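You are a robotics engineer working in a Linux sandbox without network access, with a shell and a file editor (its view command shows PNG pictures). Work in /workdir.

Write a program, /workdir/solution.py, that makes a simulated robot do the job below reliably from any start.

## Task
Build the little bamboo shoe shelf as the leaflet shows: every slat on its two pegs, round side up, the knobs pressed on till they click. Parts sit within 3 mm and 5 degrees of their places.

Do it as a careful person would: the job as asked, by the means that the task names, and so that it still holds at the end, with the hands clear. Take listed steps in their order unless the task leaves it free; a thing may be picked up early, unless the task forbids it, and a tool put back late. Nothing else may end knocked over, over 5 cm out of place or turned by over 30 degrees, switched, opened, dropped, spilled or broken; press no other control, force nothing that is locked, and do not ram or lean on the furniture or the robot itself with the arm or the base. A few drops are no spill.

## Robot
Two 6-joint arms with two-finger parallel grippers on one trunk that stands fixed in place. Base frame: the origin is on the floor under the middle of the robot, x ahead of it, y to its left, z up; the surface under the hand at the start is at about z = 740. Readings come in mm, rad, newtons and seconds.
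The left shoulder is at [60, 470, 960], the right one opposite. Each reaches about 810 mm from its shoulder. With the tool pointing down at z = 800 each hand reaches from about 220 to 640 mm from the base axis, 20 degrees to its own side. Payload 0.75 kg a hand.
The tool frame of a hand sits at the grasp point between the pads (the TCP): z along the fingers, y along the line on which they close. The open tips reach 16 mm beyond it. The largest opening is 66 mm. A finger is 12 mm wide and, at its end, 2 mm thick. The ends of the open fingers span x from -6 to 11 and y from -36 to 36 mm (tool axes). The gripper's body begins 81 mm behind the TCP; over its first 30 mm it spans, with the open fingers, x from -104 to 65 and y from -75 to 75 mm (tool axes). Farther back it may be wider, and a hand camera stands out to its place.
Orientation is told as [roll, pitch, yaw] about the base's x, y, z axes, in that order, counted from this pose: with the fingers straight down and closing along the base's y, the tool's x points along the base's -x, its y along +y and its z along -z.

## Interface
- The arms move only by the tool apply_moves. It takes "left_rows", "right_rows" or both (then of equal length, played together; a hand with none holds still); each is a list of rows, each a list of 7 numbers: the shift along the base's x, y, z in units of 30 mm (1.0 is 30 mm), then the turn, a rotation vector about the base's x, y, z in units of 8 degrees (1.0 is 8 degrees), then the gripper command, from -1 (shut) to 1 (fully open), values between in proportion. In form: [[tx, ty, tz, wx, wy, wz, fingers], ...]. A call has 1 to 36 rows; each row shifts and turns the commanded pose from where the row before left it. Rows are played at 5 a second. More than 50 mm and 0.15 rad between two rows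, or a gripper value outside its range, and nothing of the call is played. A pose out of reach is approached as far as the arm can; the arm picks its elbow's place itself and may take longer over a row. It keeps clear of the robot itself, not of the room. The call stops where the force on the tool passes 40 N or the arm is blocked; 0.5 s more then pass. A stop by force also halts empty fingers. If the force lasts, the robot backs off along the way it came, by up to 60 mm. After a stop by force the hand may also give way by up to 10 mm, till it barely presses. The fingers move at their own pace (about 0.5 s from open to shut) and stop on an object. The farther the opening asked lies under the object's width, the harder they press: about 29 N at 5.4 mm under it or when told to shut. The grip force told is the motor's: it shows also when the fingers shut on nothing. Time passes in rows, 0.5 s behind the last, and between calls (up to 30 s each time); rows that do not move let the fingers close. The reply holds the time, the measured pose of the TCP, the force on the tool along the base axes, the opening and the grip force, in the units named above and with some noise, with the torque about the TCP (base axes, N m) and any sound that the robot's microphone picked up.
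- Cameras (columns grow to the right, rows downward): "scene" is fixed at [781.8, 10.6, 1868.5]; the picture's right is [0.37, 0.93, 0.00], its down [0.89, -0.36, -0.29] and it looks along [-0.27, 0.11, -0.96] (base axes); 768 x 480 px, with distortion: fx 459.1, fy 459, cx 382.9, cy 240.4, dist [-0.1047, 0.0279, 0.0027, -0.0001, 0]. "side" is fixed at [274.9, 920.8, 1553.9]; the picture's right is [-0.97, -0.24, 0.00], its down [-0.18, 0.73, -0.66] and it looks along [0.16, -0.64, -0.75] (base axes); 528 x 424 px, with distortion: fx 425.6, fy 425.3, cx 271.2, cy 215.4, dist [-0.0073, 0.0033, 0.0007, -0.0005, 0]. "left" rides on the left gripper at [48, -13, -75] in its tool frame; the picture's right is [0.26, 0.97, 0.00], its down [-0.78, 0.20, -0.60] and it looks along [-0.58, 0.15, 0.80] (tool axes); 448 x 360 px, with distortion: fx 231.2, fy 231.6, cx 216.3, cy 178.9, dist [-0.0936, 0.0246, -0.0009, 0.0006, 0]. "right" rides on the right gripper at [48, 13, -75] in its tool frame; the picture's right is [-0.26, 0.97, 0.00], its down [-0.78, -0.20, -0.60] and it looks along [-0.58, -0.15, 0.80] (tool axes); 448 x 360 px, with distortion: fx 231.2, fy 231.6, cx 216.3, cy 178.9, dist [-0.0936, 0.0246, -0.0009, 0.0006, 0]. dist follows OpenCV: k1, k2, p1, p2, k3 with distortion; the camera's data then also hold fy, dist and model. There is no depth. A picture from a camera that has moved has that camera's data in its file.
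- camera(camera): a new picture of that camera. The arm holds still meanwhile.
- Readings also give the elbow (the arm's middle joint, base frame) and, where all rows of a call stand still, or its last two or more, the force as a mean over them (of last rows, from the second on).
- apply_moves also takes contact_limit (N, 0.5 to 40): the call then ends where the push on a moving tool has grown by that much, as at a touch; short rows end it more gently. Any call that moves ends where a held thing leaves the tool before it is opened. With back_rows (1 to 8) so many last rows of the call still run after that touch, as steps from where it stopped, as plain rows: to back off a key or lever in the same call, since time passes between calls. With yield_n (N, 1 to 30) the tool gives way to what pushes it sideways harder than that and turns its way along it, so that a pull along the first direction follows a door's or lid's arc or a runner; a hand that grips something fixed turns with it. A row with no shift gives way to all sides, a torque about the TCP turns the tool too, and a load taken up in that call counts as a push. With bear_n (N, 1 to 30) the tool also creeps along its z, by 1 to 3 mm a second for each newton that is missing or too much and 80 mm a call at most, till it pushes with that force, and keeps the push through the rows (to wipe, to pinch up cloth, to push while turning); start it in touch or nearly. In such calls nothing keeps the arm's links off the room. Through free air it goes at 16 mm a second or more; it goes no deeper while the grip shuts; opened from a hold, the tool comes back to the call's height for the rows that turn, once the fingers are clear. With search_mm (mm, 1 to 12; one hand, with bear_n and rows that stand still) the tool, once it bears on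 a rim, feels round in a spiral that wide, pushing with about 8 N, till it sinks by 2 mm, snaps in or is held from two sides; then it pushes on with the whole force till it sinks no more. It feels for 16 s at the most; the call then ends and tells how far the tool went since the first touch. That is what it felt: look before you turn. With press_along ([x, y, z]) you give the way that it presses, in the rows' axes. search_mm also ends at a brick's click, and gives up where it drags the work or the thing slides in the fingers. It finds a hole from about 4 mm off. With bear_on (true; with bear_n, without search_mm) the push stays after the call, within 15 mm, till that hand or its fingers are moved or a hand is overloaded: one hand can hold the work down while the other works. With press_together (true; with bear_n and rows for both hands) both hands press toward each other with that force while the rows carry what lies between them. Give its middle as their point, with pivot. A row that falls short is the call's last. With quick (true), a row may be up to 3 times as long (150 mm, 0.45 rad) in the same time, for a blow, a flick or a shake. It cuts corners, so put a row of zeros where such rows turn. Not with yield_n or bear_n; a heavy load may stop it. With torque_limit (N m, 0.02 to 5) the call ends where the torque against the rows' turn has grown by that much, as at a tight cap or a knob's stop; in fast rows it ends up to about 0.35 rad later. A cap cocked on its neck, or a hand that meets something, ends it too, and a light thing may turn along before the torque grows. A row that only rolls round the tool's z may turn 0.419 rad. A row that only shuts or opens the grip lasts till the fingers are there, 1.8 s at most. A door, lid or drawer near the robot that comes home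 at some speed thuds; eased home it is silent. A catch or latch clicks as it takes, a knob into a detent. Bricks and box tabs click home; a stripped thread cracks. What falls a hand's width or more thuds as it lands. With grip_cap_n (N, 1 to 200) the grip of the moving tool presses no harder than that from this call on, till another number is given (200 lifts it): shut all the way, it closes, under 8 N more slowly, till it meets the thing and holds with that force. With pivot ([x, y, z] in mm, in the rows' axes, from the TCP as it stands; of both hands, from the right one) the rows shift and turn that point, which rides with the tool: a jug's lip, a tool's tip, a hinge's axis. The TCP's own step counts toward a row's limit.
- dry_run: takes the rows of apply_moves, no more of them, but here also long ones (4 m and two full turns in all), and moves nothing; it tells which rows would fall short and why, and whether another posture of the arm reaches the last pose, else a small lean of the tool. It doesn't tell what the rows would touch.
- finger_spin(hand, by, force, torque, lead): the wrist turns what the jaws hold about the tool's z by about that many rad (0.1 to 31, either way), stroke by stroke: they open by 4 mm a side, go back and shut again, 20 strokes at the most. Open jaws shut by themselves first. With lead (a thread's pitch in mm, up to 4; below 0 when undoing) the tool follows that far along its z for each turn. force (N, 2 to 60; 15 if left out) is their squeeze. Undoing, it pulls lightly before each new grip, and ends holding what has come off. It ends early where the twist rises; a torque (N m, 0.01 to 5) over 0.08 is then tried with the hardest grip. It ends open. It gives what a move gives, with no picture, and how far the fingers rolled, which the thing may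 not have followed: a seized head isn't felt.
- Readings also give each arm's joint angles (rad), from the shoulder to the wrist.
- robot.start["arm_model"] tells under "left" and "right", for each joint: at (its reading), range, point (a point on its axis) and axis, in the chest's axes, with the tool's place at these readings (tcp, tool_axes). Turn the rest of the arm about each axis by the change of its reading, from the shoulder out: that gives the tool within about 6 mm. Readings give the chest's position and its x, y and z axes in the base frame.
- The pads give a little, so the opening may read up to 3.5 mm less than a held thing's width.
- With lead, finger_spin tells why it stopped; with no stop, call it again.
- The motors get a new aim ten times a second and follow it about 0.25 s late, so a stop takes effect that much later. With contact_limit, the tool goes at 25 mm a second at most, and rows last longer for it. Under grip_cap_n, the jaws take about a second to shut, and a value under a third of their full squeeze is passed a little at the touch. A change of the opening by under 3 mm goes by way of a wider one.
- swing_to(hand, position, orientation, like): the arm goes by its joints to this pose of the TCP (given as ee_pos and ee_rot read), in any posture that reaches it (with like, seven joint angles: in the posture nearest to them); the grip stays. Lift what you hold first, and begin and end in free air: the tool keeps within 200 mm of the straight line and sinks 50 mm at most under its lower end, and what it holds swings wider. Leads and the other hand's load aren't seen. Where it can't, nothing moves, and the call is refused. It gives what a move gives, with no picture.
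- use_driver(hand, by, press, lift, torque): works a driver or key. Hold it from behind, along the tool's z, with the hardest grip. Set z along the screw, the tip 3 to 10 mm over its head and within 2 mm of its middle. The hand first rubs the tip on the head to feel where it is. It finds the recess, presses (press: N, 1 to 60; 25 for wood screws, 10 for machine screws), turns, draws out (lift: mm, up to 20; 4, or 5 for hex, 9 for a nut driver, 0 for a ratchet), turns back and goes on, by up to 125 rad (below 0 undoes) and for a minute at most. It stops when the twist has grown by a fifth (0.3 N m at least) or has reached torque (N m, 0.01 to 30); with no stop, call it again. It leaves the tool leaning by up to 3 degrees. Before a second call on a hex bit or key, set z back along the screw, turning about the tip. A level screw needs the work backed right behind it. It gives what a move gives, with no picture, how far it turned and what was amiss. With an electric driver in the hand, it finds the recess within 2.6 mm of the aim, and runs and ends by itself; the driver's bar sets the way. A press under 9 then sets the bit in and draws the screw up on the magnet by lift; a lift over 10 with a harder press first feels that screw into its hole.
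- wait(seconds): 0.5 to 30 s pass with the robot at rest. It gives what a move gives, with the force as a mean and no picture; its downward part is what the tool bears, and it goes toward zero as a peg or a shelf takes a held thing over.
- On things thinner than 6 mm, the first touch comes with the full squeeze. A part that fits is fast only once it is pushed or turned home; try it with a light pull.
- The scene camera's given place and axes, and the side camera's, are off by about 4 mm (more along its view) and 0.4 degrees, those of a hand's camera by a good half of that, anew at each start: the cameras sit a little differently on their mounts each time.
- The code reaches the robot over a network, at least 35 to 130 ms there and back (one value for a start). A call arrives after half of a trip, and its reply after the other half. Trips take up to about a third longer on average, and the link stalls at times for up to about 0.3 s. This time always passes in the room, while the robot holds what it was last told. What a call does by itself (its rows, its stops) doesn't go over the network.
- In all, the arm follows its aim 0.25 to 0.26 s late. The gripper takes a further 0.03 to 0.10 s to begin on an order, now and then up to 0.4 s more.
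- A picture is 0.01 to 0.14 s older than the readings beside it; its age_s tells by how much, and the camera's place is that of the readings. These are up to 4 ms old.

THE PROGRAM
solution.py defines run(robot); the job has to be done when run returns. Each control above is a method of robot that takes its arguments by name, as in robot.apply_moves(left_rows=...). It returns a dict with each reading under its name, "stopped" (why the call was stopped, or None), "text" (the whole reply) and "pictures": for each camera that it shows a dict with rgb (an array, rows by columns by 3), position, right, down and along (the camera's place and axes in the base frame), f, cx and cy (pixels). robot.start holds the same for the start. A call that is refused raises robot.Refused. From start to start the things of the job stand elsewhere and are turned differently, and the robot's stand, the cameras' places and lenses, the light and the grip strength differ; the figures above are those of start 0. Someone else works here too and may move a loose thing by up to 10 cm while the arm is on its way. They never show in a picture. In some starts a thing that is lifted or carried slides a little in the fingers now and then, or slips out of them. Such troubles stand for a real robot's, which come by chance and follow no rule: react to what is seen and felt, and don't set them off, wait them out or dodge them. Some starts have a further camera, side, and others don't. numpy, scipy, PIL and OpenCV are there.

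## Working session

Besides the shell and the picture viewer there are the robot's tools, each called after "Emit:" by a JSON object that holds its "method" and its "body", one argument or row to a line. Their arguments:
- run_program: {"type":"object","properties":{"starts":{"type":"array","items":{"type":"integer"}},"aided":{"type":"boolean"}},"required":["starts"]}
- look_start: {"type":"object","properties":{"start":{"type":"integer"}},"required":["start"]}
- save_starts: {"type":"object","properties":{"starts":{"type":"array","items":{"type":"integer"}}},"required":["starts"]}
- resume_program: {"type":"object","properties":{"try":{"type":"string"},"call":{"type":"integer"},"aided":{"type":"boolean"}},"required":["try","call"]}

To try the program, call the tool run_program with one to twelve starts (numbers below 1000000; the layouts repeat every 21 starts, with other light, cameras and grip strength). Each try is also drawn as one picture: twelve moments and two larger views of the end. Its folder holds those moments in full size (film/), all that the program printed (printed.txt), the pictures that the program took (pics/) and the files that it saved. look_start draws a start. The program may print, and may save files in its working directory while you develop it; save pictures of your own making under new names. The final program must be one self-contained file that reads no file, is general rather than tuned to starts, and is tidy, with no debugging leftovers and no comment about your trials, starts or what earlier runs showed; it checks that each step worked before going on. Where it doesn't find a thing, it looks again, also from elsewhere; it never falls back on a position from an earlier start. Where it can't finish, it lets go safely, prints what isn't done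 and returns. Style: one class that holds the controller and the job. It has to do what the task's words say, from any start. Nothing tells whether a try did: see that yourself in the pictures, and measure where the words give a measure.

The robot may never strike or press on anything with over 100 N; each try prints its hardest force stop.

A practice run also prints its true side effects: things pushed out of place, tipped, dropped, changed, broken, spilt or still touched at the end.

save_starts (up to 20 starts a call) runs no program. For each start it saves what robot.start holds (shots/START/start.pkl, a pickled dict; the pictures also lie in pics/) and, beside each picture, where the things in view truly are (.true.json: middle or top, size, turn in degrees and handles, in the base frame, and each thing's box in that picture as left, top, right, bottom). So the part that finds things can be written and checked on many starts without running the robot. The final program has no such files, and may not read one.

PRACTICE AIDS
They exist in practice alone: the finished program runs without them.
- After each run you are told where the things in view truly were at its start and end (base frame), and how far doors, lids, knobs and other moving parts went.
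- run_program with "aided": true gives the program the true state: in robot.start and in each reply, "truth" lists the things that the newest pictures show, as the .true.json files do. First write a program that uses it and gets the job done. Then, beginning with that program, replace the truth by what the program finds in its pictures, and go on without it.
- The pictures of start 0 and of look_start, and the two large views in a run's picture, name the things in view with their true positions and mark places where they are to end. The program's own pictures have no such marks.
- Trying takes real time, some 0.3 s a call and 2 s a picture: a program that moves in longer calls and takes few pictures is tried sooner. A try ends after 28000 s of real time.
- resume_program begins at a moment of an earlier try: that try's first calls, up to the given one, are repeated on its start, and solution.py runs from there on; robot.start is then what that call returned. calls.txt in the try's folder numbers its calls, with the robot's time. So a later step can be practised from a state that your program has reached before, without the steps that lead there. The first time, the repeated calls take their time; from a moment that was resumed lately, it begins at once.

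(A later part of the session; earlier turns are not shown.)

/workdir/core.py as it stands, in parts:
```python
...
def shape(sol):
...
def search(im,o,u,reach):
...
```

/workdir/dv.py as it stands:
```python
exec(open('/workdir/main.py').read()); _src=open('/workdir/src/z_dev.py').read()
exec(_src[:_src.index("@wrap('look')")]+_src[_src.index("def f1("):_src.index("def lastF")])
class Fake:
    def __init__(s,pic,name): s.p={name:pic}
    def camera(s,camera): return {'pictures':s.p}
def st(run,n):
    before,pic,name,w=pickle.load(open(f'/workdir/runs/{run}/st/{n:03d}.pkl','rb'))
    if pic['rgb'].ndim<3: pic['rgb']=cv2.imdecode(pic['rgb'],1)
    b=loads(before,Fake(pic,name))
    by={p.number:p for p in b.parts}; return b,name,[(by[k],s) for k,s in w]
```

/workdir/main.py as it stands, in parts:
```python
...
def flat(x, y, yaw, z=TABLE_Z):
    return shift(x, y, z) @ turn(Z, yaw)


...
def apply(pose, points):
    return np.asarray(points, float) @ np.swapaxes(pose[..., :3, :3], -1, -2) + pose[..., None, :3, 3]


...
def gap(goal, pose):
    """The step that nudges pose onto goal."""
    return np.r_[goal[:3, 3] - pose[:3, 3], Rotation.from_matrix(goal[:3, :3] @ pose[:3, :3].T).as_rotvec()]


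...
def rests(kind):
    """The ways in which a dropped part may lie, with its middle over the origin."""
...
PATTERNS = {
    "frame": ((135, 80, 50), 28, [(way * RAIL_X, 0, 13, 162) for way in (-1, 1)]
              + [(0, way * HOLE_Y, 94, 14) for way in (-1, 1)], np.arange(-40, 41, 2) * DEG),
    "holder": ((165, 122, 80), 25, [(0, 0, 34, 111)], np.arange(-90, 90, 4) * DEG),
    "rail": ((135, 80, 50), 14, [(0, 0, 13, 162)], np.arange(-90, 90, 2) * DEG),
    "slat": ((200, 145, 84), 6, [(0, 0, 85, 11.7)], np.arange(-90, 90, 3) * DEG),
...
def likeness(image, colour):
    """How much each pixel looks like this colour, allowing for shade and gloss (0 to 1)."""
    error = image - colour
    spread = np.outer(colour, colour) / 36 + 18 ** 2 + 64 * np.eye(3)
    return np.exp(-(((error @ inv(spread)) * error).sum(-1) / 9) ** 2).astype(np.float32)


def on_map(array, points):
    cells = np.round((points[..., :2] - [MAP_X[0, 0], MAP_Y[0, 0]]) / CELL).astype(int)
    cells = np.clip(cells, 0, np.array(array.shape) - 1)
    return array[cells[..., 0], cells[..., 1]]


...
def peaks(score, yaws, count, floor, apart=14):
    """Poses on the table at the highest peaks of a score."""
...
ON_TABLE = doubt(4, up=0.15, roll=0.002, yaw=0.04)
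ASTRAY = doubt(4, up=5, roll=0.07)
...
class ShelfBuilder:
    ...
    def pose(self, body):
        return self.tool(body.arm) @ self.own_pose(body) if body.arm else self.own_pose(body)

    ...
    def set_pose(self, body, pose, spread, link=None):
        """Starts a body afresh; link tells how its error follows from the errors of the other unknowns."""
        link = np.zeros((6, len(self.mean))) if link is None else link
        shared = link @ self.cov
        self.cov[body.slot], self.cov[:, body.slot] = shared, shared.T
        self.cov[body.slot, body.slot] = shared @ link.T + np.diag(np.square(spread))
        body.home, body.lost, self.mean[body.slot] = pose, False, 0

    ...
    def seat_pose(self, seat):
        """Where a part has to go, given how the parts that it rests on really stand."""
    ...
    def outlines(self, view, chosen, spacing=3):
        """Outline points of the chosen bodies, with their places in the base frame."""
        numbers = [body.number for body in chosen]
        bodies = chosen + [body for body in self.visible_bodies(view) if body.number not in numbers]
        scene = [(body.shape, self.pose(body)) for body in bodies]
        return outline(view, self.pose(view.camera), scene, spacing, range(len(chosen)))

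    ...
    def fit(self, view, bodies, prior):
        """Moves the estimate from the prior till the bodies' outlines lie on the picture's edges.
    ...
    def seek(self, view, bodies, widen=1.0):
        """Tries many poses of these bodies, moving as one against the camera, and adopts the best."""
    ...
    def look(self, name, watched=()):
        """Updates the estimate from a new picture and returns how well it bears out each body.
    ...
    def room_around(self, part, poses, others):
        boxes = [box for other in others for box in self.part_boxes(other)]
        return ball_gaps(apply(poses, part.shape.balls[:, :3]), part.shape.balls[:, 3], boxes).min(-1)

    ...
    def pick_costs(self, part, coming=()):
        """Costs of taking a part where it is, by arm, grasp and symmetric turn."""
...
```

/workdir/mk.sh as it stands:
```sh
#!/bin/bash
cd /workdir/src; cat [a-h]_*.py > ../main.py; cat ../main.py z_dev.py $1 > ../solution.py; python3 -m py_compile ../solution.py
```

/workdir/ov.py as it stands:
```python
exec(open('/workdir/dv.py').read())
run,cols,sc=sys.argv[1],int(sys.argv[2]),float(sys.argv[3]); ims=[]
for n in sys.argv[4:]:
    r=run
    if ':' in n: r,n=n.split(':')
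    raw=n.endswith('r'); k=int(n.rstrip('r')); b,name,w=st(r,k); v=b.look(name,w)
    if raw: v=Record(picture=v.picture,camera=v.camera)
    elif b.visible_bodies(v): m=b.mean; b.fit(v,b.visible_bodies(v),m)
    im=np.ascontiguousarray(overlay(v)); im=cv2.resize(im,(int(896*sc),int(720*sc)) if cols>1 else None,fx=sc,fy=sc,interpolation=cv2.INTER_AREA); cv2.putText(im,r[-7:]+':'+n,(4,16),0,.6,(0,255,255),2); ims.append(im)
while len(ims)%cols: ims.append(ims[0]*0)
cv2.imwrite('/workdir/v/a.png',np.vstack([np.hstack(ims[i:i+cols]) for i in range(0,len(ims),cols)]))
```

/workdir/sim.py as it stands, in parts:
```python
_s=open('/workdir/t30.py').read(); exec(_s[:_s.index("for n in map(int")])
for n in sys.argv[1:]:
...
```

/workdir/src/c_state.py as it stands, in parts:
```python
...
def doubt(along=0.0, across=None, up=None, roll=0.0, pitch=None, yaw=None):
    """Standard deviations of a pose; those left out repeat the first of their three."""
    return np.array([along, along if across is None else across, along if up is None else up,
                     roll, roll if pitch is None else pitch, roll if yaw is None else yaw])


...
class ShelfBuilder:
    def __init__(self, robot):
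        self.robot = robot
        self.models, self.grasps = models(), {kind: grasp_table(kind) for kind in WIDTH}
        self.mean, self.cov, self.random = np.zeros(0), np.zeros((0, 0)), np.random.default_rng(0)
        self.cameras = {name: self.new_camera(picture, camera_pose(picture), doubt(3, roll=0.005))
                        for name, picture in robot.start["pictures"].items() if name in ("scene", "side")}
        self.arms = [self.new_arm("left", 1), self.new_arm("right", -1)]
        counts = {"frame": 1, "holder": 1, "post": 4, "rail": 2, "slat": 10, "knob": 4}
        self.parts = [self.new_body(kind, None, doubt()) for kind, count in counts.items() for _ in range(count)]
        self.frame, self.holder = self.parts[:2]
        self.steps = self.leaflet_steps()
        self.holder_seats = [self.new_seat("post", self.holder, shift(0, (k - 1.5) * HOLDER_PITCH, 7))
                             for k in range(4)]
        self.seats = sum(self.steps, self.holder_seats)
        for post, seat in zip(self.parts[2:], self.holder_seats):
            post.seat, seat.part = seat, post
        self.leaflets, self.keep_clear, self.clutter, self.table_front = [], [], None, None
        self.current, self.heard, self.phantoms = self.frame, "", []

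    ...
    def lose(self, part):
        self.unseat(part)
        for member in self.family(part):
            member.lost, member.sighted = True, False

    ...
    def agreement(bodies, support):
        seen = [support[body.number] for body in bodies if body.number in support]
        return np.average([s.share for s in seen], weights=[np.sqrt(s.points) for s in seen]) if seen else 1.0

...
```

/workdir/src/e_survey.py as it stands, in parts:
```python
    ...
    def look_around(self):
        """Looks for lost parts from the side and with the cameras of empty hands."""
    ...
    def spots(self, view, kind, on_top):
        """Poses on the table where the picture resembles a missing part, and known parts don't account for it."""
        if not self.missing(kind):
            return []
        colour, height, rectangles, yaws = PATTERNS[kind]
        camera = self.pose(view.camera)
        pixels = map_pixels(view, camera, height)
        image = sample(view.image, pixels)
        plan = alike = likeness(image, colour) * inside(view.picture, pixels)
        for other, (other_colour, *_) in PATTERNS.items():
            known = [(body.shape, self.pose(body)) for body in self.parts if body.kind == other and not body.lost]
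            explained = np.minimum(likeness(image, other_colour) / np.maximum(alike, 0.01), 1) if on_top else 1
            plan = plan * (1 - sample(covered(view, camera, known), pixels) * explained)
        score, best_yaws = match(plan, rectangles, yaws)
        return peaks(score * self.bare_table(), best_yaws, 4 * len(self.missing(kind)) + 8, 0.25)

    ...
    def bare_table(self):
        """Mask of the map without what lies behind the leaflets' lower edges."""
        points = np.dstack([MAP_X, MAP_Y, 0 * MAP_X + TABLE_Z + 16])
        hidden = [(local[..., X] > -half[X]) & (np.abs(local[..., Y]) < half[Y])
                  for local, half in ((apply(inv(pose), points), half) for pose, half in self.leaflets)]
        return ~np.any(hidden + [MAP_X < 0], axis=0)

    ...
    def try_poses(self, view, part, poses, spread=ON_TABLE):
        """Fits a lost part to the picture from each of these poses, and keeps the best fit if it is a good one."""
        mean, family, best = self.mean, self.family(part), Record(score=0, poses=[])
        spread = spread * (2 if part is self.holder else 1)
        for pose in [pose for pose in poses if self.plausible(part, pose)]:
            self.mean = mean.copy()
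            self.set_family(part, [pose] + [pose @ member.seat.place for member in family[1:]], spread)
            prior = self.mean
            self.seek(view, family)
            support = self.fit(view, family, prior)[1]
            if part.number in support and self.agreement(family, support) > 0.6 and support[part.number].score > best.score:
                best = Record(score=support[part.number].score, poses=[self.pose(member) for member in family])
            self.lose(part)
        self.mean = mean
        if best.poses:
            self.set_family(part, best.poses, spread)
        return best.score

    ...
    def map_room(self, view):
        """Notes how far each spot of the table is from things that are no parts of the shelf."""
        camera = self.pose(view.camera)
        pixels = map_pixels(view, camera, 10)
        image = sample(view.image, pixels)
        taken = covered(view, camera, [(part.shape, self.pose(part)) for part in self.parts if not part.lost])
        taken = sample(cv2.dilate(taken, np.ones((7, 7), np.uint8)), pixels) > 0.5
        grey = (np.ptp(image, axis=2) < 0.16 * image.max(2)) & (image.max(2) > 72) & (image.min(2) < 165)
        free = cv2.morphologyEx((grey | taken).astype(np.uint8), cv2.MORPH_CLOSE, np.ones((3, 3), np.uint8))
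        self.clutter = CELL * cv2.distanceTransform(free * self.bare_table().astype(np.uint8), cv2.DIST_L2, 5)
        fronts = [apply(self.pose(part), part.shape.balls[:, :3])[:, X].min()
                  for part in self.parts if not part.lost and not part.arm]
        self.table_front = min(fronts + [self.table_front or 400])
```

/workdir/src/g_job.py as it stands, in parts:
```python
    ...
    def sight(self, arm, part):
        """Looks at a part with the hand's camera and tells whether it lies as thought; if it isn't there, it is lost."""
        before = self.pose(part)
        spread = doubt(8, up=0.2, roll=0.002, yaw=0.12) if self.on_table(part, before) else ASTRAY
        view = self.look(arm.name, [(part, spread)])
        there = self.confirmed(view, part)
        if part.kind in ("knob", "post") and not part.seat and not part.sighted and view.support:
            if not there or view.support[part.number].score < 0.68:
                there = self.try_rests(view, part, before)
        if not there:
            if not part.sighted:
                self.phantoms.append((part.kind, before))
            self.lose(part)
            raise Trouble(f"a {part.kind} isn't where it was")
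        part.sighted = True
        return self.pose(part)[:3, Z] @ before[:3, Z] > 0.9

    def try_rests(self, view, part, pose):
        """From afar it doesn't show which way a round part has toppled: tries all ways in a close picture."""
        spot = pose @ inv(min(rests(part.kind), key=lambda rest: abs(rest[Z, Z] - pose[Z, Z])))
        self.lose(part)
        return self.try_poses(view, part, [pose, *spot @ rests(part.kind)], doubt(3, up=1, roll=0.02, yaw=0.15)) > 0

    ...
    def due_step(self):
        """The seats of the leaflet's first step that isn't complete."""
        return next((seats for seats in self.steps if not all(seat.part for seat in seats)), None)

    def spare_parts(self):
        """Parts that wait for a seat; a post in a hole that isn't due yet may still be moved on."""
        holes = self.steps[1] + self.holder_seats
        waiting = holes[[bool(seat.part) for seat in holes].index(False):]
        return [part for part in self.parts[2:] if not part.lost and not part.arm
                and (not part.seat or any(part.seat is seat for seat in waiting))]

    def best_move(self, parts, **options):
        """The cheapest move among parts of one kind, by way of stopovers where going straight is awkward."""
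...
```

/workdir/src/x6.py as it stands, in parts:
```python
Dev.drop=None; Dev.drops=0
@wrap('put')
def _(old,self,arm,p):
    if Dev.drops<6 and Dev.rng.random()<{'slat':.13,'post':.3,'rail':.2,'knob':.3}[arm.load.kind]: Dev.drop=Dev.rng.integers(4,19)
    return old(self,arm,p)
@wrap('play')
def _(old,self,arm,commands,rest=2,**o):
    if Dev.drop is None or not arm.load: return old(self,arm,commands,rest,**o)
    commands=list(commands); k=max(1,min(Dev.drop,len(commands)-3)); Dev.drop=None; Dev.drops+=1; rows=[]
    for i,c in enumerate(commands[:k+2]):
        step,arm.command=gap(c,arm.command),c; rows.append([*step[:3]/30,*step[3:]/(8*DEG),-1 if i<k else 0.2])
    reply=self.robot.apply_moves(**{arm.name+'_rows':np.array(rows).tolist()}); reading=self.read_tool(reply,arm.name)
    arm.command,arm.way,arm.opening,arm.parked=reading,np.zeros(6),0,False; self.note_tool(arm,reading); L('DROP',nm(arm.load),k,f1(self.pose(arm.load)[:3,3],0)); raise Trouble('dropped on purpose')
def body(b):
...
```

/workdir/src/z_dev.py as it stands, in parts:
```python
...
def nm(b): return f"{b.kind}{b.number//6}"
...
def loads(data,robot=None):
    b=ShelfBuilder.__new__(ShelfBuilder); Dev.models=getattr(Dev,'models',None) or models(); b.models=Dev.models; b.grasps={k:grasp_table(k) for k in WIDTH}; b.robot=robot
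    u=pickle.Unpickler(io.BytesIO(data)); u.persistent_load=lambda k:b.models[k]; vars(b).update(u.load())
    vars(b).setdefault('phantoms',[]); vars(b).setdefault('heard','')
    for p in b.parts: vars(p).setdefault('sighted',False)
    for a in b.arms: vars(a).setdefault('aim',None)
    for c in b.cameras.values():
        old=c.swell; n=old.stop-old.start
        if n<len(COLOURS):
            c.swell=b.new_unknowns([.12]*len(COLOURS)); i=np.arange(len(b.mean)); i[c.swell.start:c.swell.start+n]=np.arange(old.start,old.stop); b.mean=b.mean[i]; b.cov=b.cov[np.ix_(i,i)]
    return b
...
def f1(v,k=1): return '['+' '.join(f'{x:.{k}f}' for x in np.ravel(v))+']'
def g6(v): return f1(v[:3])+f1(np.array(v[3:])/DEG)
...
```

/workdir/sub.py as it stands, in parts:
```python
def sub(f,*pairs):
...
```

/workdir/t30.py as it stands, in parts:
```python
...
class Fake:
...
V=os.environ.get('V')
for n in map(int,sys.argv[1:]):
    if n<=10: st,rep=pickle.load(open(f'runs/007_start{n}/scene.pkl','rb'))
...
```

```bash
cd /workdir && export OMP_NUM_THREADS=1; python3 ov.py 014_start3 1 1 537r
```

```text
(no output)
```

View /workdir/v/a.png

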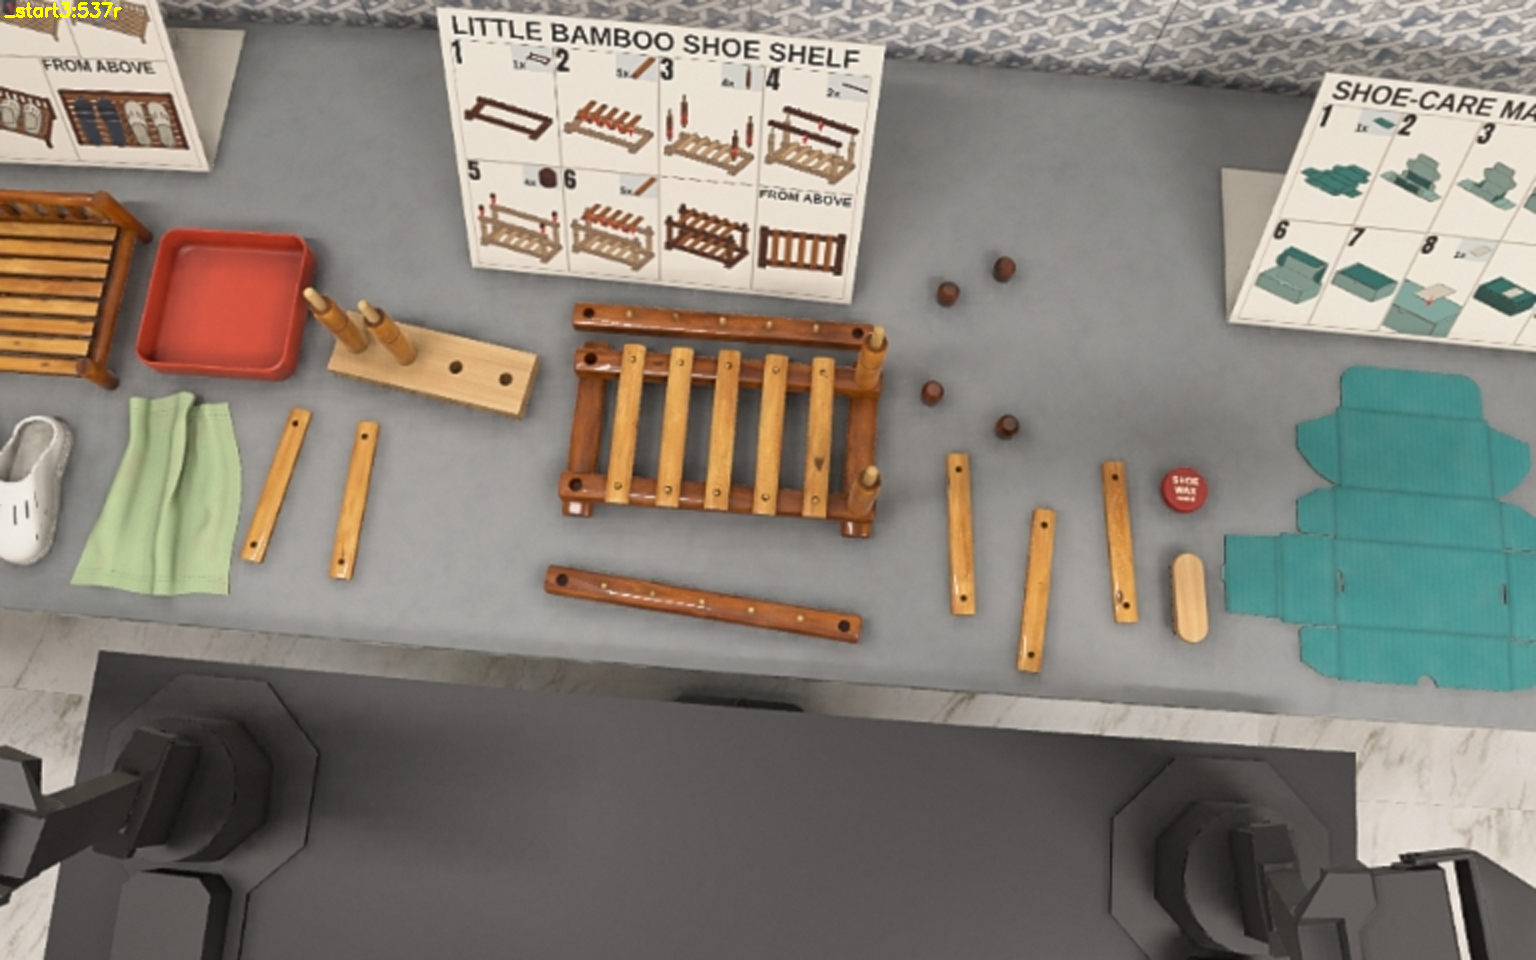

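```bash
cd /workdir && export OMP_NUM_THREADS=1; cat > t80.py <<'EOF'
exec(open('/workdir/dv.py').read())
b,name,w=st('014_start3',537); v=b.look(name,w); p=[p for p in b.parts if p.lost][0]
print({nm(q):(round(v.support[q.number].share,2),v.support[q.number].points) for q in b.parts if q.kind=='post' and q.number in v.support})
seat=[s for s in b.steps[1] if not s.part and s.place[0,3]<0 and s.place[1,3]<0][0]
b.set_pose(p,b.seat_pose(seat),ASTRAY*.6); m=b.mean; b.seek(v,[p]); print(g6(gap(b.pose(p),b.seat_pose(seat)))); print(b.fit(v,[p],m)[1], len(v.edges.owner)); print(g6(gap(b.pose(p),b.seat_pose(seat))))
e=b.outlines(v,[p]); print(len(e.owner),e.material,e.behind)
EOF
python3 t80.py
```

```text
{'post25': (np.float64(0.58), np.int64(36)), 'post27': (np.float64(0.86), np.int64(57)), 'post28': (np.float64(0.82), np.int64(65))}
[1.9 2.6 -6.5][2.3 -0.2 -1.5]
{156: namespace(share=np.float64(0.6333333333333333), points=np.int64(30), score=np.float64(0.4305814386321831))} 30
[0.6 0.3 -0.1][0.9 0.7 0.2]
29 [6 9 6 6 3 6 6 9 3 3 3 3 6 9 3 3 3 6 5 3 3 5 3 5 6 5 6 5 5] [1 5 1 1 6 5 5 5 1 6 6 6 5 5 0 6 6 0 0 0 0 0 0 0 0 0 0 0 0]
```

```bash
cd /workdir && cat > t81.py <<'EOF'
import glob,re,collections,numpy as np
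D=collections.defaultdict(list)
for f in sorted(glob.glob('runs/018*/dev.txt')):
    cur=None
    for l in open(f):
        if l.startswith('PICK'): cur=l.split()[2]; k=0
        elif l.startswith('   opening'): cur=None
        elif cur and 'look#' in l:
            m=re.search(cur+r':([\d.]+)/([\d.]+)/(\d+)',l); k+=1
            if m: D[cur[:4],k].append((float(m[2]),float(m[1]),int(m[3]),f[5:16],l.split()[0]))
for k,v in sorted(D.items()):
    v.sort(); print(k,len(v),np.percentile([x[0] for x in v],[5,25,50]).round(2),v[:4])
EOF
python3 t81.py | cut -c1-260
```

```text
('knob', 1) 65 [0.62 0.74 0.79] [(0.56, 0.79, 47, '018_start38', 'look#58'), (0.58, 0.65, 52, '018_start38', 'look#134'), (0.62, 0.64, 53, '018_start44', 'look#117'), (0.62, 0.65, 54, '018_start38', 'look#68')]
('knob', 2) 65 [0.61 0.71 0.77] [(0.54, 0.76, 55, '018_start38', 'look#59'), (0.58, 0.67, 55, '018_start44', 'look#118'), (0.61, 0.62, 56, '018_start38', 'look#69'), (0.61, 0.71, 56, '018_start38', 'look#135')]
('post', 1) 49 [0.58 0.66 0.72] [(0.52, 0.72, 117, '018_start44', 'look#91'), (0.55, 0.76, 105, '018_start44', 'look#82'), (0.57, 0.73, 122, '018_start41', 'look#80'), (0.59, 0.82, 119, '018_start35', 'look#83')]
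('post', 2) 49 [0.6  0.68 0.72] [(0.56, 0.76, 143, '018_start44', 'look#83'), (0.58, 0.73, 144, '018_start44', 'look#92'), (0.6, 0.69, 154, '018_start35', 'look#92'), (0.6, 0.74, 151, '018_start41', 'look#81')]
('rail', 1) 35 [0.5  0.58 0.63] [(0.47, 0.65, 233, '018_start43', 'look#76'), (0.49, 0.76, 237, '018_start41', 'look#51'), (0.51, 0.74, 231, '018_start33', 'look#62'), (0.56, 0.77, 231, '018_start40', 'look#56')]
('rail', 2) 35 [0.5  0.58 0.61] [(0.45, 0.56, 313, '018_start36', 'look#117'), (0.47, 0.64, 207, '018_start43', 'look#77'), (0.52, 0.71, 231, '018_start33', 'look#63'), (0.53, 0.81, 209, '018_start41', 'look#52')]
('slat', 1) 128 [0.79 0.84 0.86] [(0.72, 0.96, 186, '018_start44', 'look#239'), (0.74, 0.97, 201, '018_start44', 'look#247'), (0.74, 0.98, 213, '018_start40', 'look#163'), (0.76, 0.98, 173, '018_start41', 'look#168')]
('slat', 2) 128 [0.72 0.8  0.82] [(0.02, 0.07, 204, '018_start39', 'look#11'), (0.68, 0.73, 163, '018_start38', 'look#189'), (0.7, 0.95, 195, '018_start44', 'look#240'), (0.71, 0.94, 190, '018_start41', 'look#145')]
```

```bash
cd /workdir && export OMP_NUM_THREADS=1; cat > e.py <<'EOF'
from sub import *
sub('g_job.py',"""        if part.kind in ("knob", "post") and not part.seat and not part.sighted and view.support:
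            if not there or view.support[part.number].score < 0.68:
                there = self.try_rests(view, part, before)
""","""        if part.kind in ("knob", "post") and not (part.seat or part.sighted) and (part.setbacks or not there):
            there = self.try_rests(view, part, before)
""")
sub('e_survey.py',"""        return peaks(score * self.bare_table(), best_yaws,""","""        return peaks(score * self.bare_table() * (1 - self.lookalikes), best_yaws,""",
"""        fronts = [apply(""","""        if not np.ndim(self.lookalikes) and not any(part.lost for part in self.parts):
            wooden = np.max([likeness(image, colour) for colour, *_ in PATTERNS.values()], axis=0) * (1 - free)
            self.lookalikes = cv2.blur(wooden, (13, 13)) > 0.15
        fronts = [apply(""",
'''Notes how far each spot of the table is from things that are no parts of the shelf.''','''Notes how far each spot is from things that are no parts of the shelf, and which of them look like parts.''',
"self.agreement(family, support) > 0.6 and","self.agreement(family, support) > 0.55 and")
sub('c_state.py',"""self.current, self.heard, self.phantoms = self.frame, "", []""","""self.current, self.heard, self.phantoms, self.lookalikes = self.frame, "", [], 0""")
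sub('z_dev.py',"vars(b).setdefault('heard','')","vars(b).setdefault('heard',''); vars(b).setdefault('lookalikes',0)")
EOF
python3 e.py; ./mk.sh x6.py; cat > t82.py <<'EOF'
exec(open('/workdir/dv.py').read())
import glob,re
jobs=[]
for f in sorted(glob.glob('runs/018*/dev.txt')):
    cur=None
    for l in open(f):
        if l.startswith('PICK'): cur=l.split()[2]
        elif cur and 'look#' in l:
            if cur.startswith('knob'): jobs.append((f[5:16],int(l.split()[0][5:])))
            cur=None
for run,n in jobs[::3]:
    b,name,w=st(run,n); p=w[0][0]; before=b.pose(p); v=b.look(name,w); t=time.time(); s0=v.support[p.number].score; out=[]
    spot=before; b.lose(p)
    for P in [before,*spot@rests('knob')[1:]]:
        out.append(b.try_poses(v,p,[P],doubt(3,up=1,roll=.02,yaw=.15))); b.lose(p)
    print(run,n,round(s0,2),f1(out,2),round(time.time()-t,1),flush=True)
EOF
python3 t82.py
```

```text
018_start33 57 0.85 [0.97 0.64 0.69 0.68 0.00 0.00 0.53 0.57 0.52 0.53 0.00 0.00 0.64] 2.5
018_start33 132 0.76 [0.84 0.00 0.00 0.00 0.44 0.46 0.00 0.00 0.40 0.00 0.39 0.00 0.00] 2.0
018_start34 131 0.84 [0.93 0.62 0.64 0.61 0.00 0.00 0.00 0.61 0.60 0.63 0.62 0.00 0.00] 2.0
018_start35 52 0.81 [0.61 0.00 0.00 0.00 0.00 0.00 0.00 0.00 0.43 0.00 0.41 0.00 0.00] 1.9
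018_start35 123 0.82 [0.94 0.00 0.00 0.39 0.00 0.42 0.35 0.38 0.00 0.00 0.00 0.00 0.00] 2.0
018_start36 125 0.76 [0.63 0.00 0.00 0.00 0.00 0.00 0.00 0.00 0.00 0.00 0.00 0.00 0.43] 3.0
018_start36 143 0.74 [0.79 0.00 0.00 0.00 0.00 0.00 0.00 0.00 0.00 0.00 0.00 0.00 0.00] 3.2
018_start37 124 0.7 [0.75 0.00 0.00 0.00 0.00 0.00 0.00 0.00 0.00 0.00 0.00 0.00 0.00] 2.5
018_start37 142 0.73 [0.79 0.00 0.37 0.00 0.47 0.00 0.00 0.00 0.00 0.00 0.00 0.00 0.00] 2.0
018_start38 63 0.89 [0.95 0.60 0.62 0.62 0.57 0.00 0.00 0.56 0.58 0.65 0.64 0.00 0.00] 2.0
018_start38 134 0.58 [0.61 0.00 0.00 0.00 0.00 0.00 0.00 0.00 0.00 0.00 0.00 0.00 0.00] 2.0
018_start39 63 0.89 [0.92 0.40 0.00 0.00 0.48 0.48 0.46 0.00 0.00 0.00 0.00 0.52 0.51] 2.8
018_start39 130 0.68 [0.68 0.00 0.00 0.00 0.42 0.00 0.00 0.00 0.00 0.00 0.35 0.00 0.00] 2.2
018_start40 111 0.97 [0.97 0.47 0.42 0.43 0.37 0.40 0.34 0.00 0.00 0.00 0.00 0.00 0.37] 2.7
018_start40 129 0.93 [0.96 0.50 0.51 0.00 0.00 0.49 0.50 0.45 0.46 0.00 0.00 0.46 0.49] 2.8
018_start41 122 0.92 [0.96 0.58 0.55 0.56 0.63 0.00 0.00 0.60 0.58 0.57 0.62 0.00 0.00] 2.6
018_start42 56 0.67 [0.72 0.00 0.00 0.00 0.00 0.00 0.00 0.00 0.46 0.00 0.00 0.40 0.00] 2.3
018_start42 123 0.74 [0.95 0.00 0.00 0.59 0.63 0.65 0.59 0.00 0.00 0.68 0.63 0.71 0.00] 2.9
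018_start43 61 0.82 [0.62 0.00 0.00 0.00 0.00 0.00 0.37 0.00 0.00 0.00 0.00 0.00 0.00] 2.0
018_start43 143 0.9 [0.97 0.63 0.00 0.00 0.65 0.63 0.66 0.66 0.00 0.00 0.60 0.61 0.62] 1.8
018_start44 56 0.64 [0.62 0.00 0.00 0.37 0.00 0.00 0.00 0.00 0.00 0.00 0.00 0.00 0.00] 2.0
018_start44 129 0.72 [0.90 0.00 0.00 0.00 0.00 0.00 0.00 0.00 0.00 0.00 0.00 0.00 0.00] 2.3
```

```bash
cd /workdir && export OMP_NUM_THREADS=1; cat > t83.py <<'EOF'
_s=open('/workdir/t30.py').read(); exec(_s[:_s.index("for n in map(int")])
b=loads(pickle.load(open('runs/018_start36/b0450.pkl','rb')) if 0 else pickle.load(open(sorted(glob.glob('runs/018_start36/b0*.pkl'))[-3],'rb'))); b.__class__=Sim; b.n=0; b.robot=Fake(None)
b.look=lambda name,w=(): print(name,[f1(a.angles,2) for a in b.arms if a.name==name])
b.find_lost=lambda v:0
b.lose(b.spare_parts()[0]); b.look_around()
# lying posts and knobs: can they be picked and brought?
rng=np.random.default_rng(0)
for kind,pat in (('post',7),('knob',-8)):
    for k in range(10):
        b=loads(pickle.load(open(sorted(glob.glob('runs/018_start36/b0*.pkl'))[pat],'rb'))); b.__class__=Sim; b.robot=Fake(None)
        p=[p for p in b.spare_parts() if p.kind==kind][0]; b.lose(p)
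        while 1:
            P=flat(rng.uniform(320,680),rng.uniform(-300,550),rng.uniform(-3.14,3.14))@rests(kind)[-1]
            if b.room_around(p,P,[o for o in b.parts if not o.lost])>3 and on_map(b.clutter,apply(P,p.shape.balls[:,:3])).min()>12: break
        b.set_pose(p,P,ON_TABLE); t=time.time(); m=b.best_move([p]); print(kind,b.due_step()[0].kind,f1(P[:3,3],0),f1(P[:3,2],1),f1(b.pick_costs(p).min((1,2))),m and round(m.cost,1),round(time.time()-t),flush=True)
EOF
python3 t83.py
```

```text
side []
left ['[-0.89 0.20 1.51 0.05 1.73 0.02]']
left ['[-0.45 0.34 1.31 0.05 1.79 0.01]']
left ['[0.07 0.33 1.31 0.05 1.79 0.01]']
left ['[-0.28 -0.16 1.94 0.05 1.65 0.01]']
right ['[0.89 0.19 1.52 -0.02 1.69 0.03]']
right ['[0.45 0.32 1.32 -0.02 1.75 0.02]']
right ['[-0.07 0.32 1.33 -0.03 1.75 0.02]']
right ['[0.28 -0.17 1.95 -0.02 1.62 0.02]']
post post [608 340 752] [-1.0 -0.3 0.0] [1.3 inf] 7.6 0
post post [638 -200 752] [-0.1 -1.0 0.0] [inf 2.6] 2.6 0
post post [606 80 752] [-0.4 0.9 0.0] [1.3 inf] 7.6 0
post post [692 -57 752] [-0.7 -0.7 0.0] [inf 2.2] 2.2 0
post post [665 -131 752] [-0.1 -1.0 0.0] [inf 1.4] 1.4 0
post post [259 304 752] [1.0 0.1 0.0] [1.3 inf] 7.6 0
post post [528 167 752] [0.9 -0.4 0.0] [inf inf] None 0
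post post [492 222 752] [-0.9 -0.3 0.0] [1.3 inf] 7.6 0
post post [582 116 752] [0.5 -0.9 0.0] [inf inf] None 0
post post [584 -146 752] [0.6 0.8 0.0] [inf inf] None 0
knob knob [572 313 752] [-0.9 -0.5 0.0] [1.8 inf] 1.8 0
knob knob [521 -306 752] [0.4 0.9 0.0] [inf inf] None 3
knob knob [537 204 752] [-0.7 0.7 0.0] [1.6 inf] 1.6 0
knob knob [340 115 752] [0.5 0.8 0.0] [2.0 inf] 2.0 0
knob knob [640 91 752] [-0.5 0.9 0.0] [2.4 inf] 2.4 0
knob knob [349 -252 752] [-0.2 1.0 0.0] [inf 3.0] 3.0 0
knob knob [559 128 752] [-0.9 -0.5 0.0] [inf inf] None 4
knob knob [482 120 752] [0.3 1.0 0.0] [1.8 inf] 1.8 0
knob knob [362 200 752] [-0.8 -0.7 0.0] [2.6 5.1] 2.6 0
knob knob [621 109 752] [-0.8 0.6 0.0] [2.9 inf] 2.9 0
```

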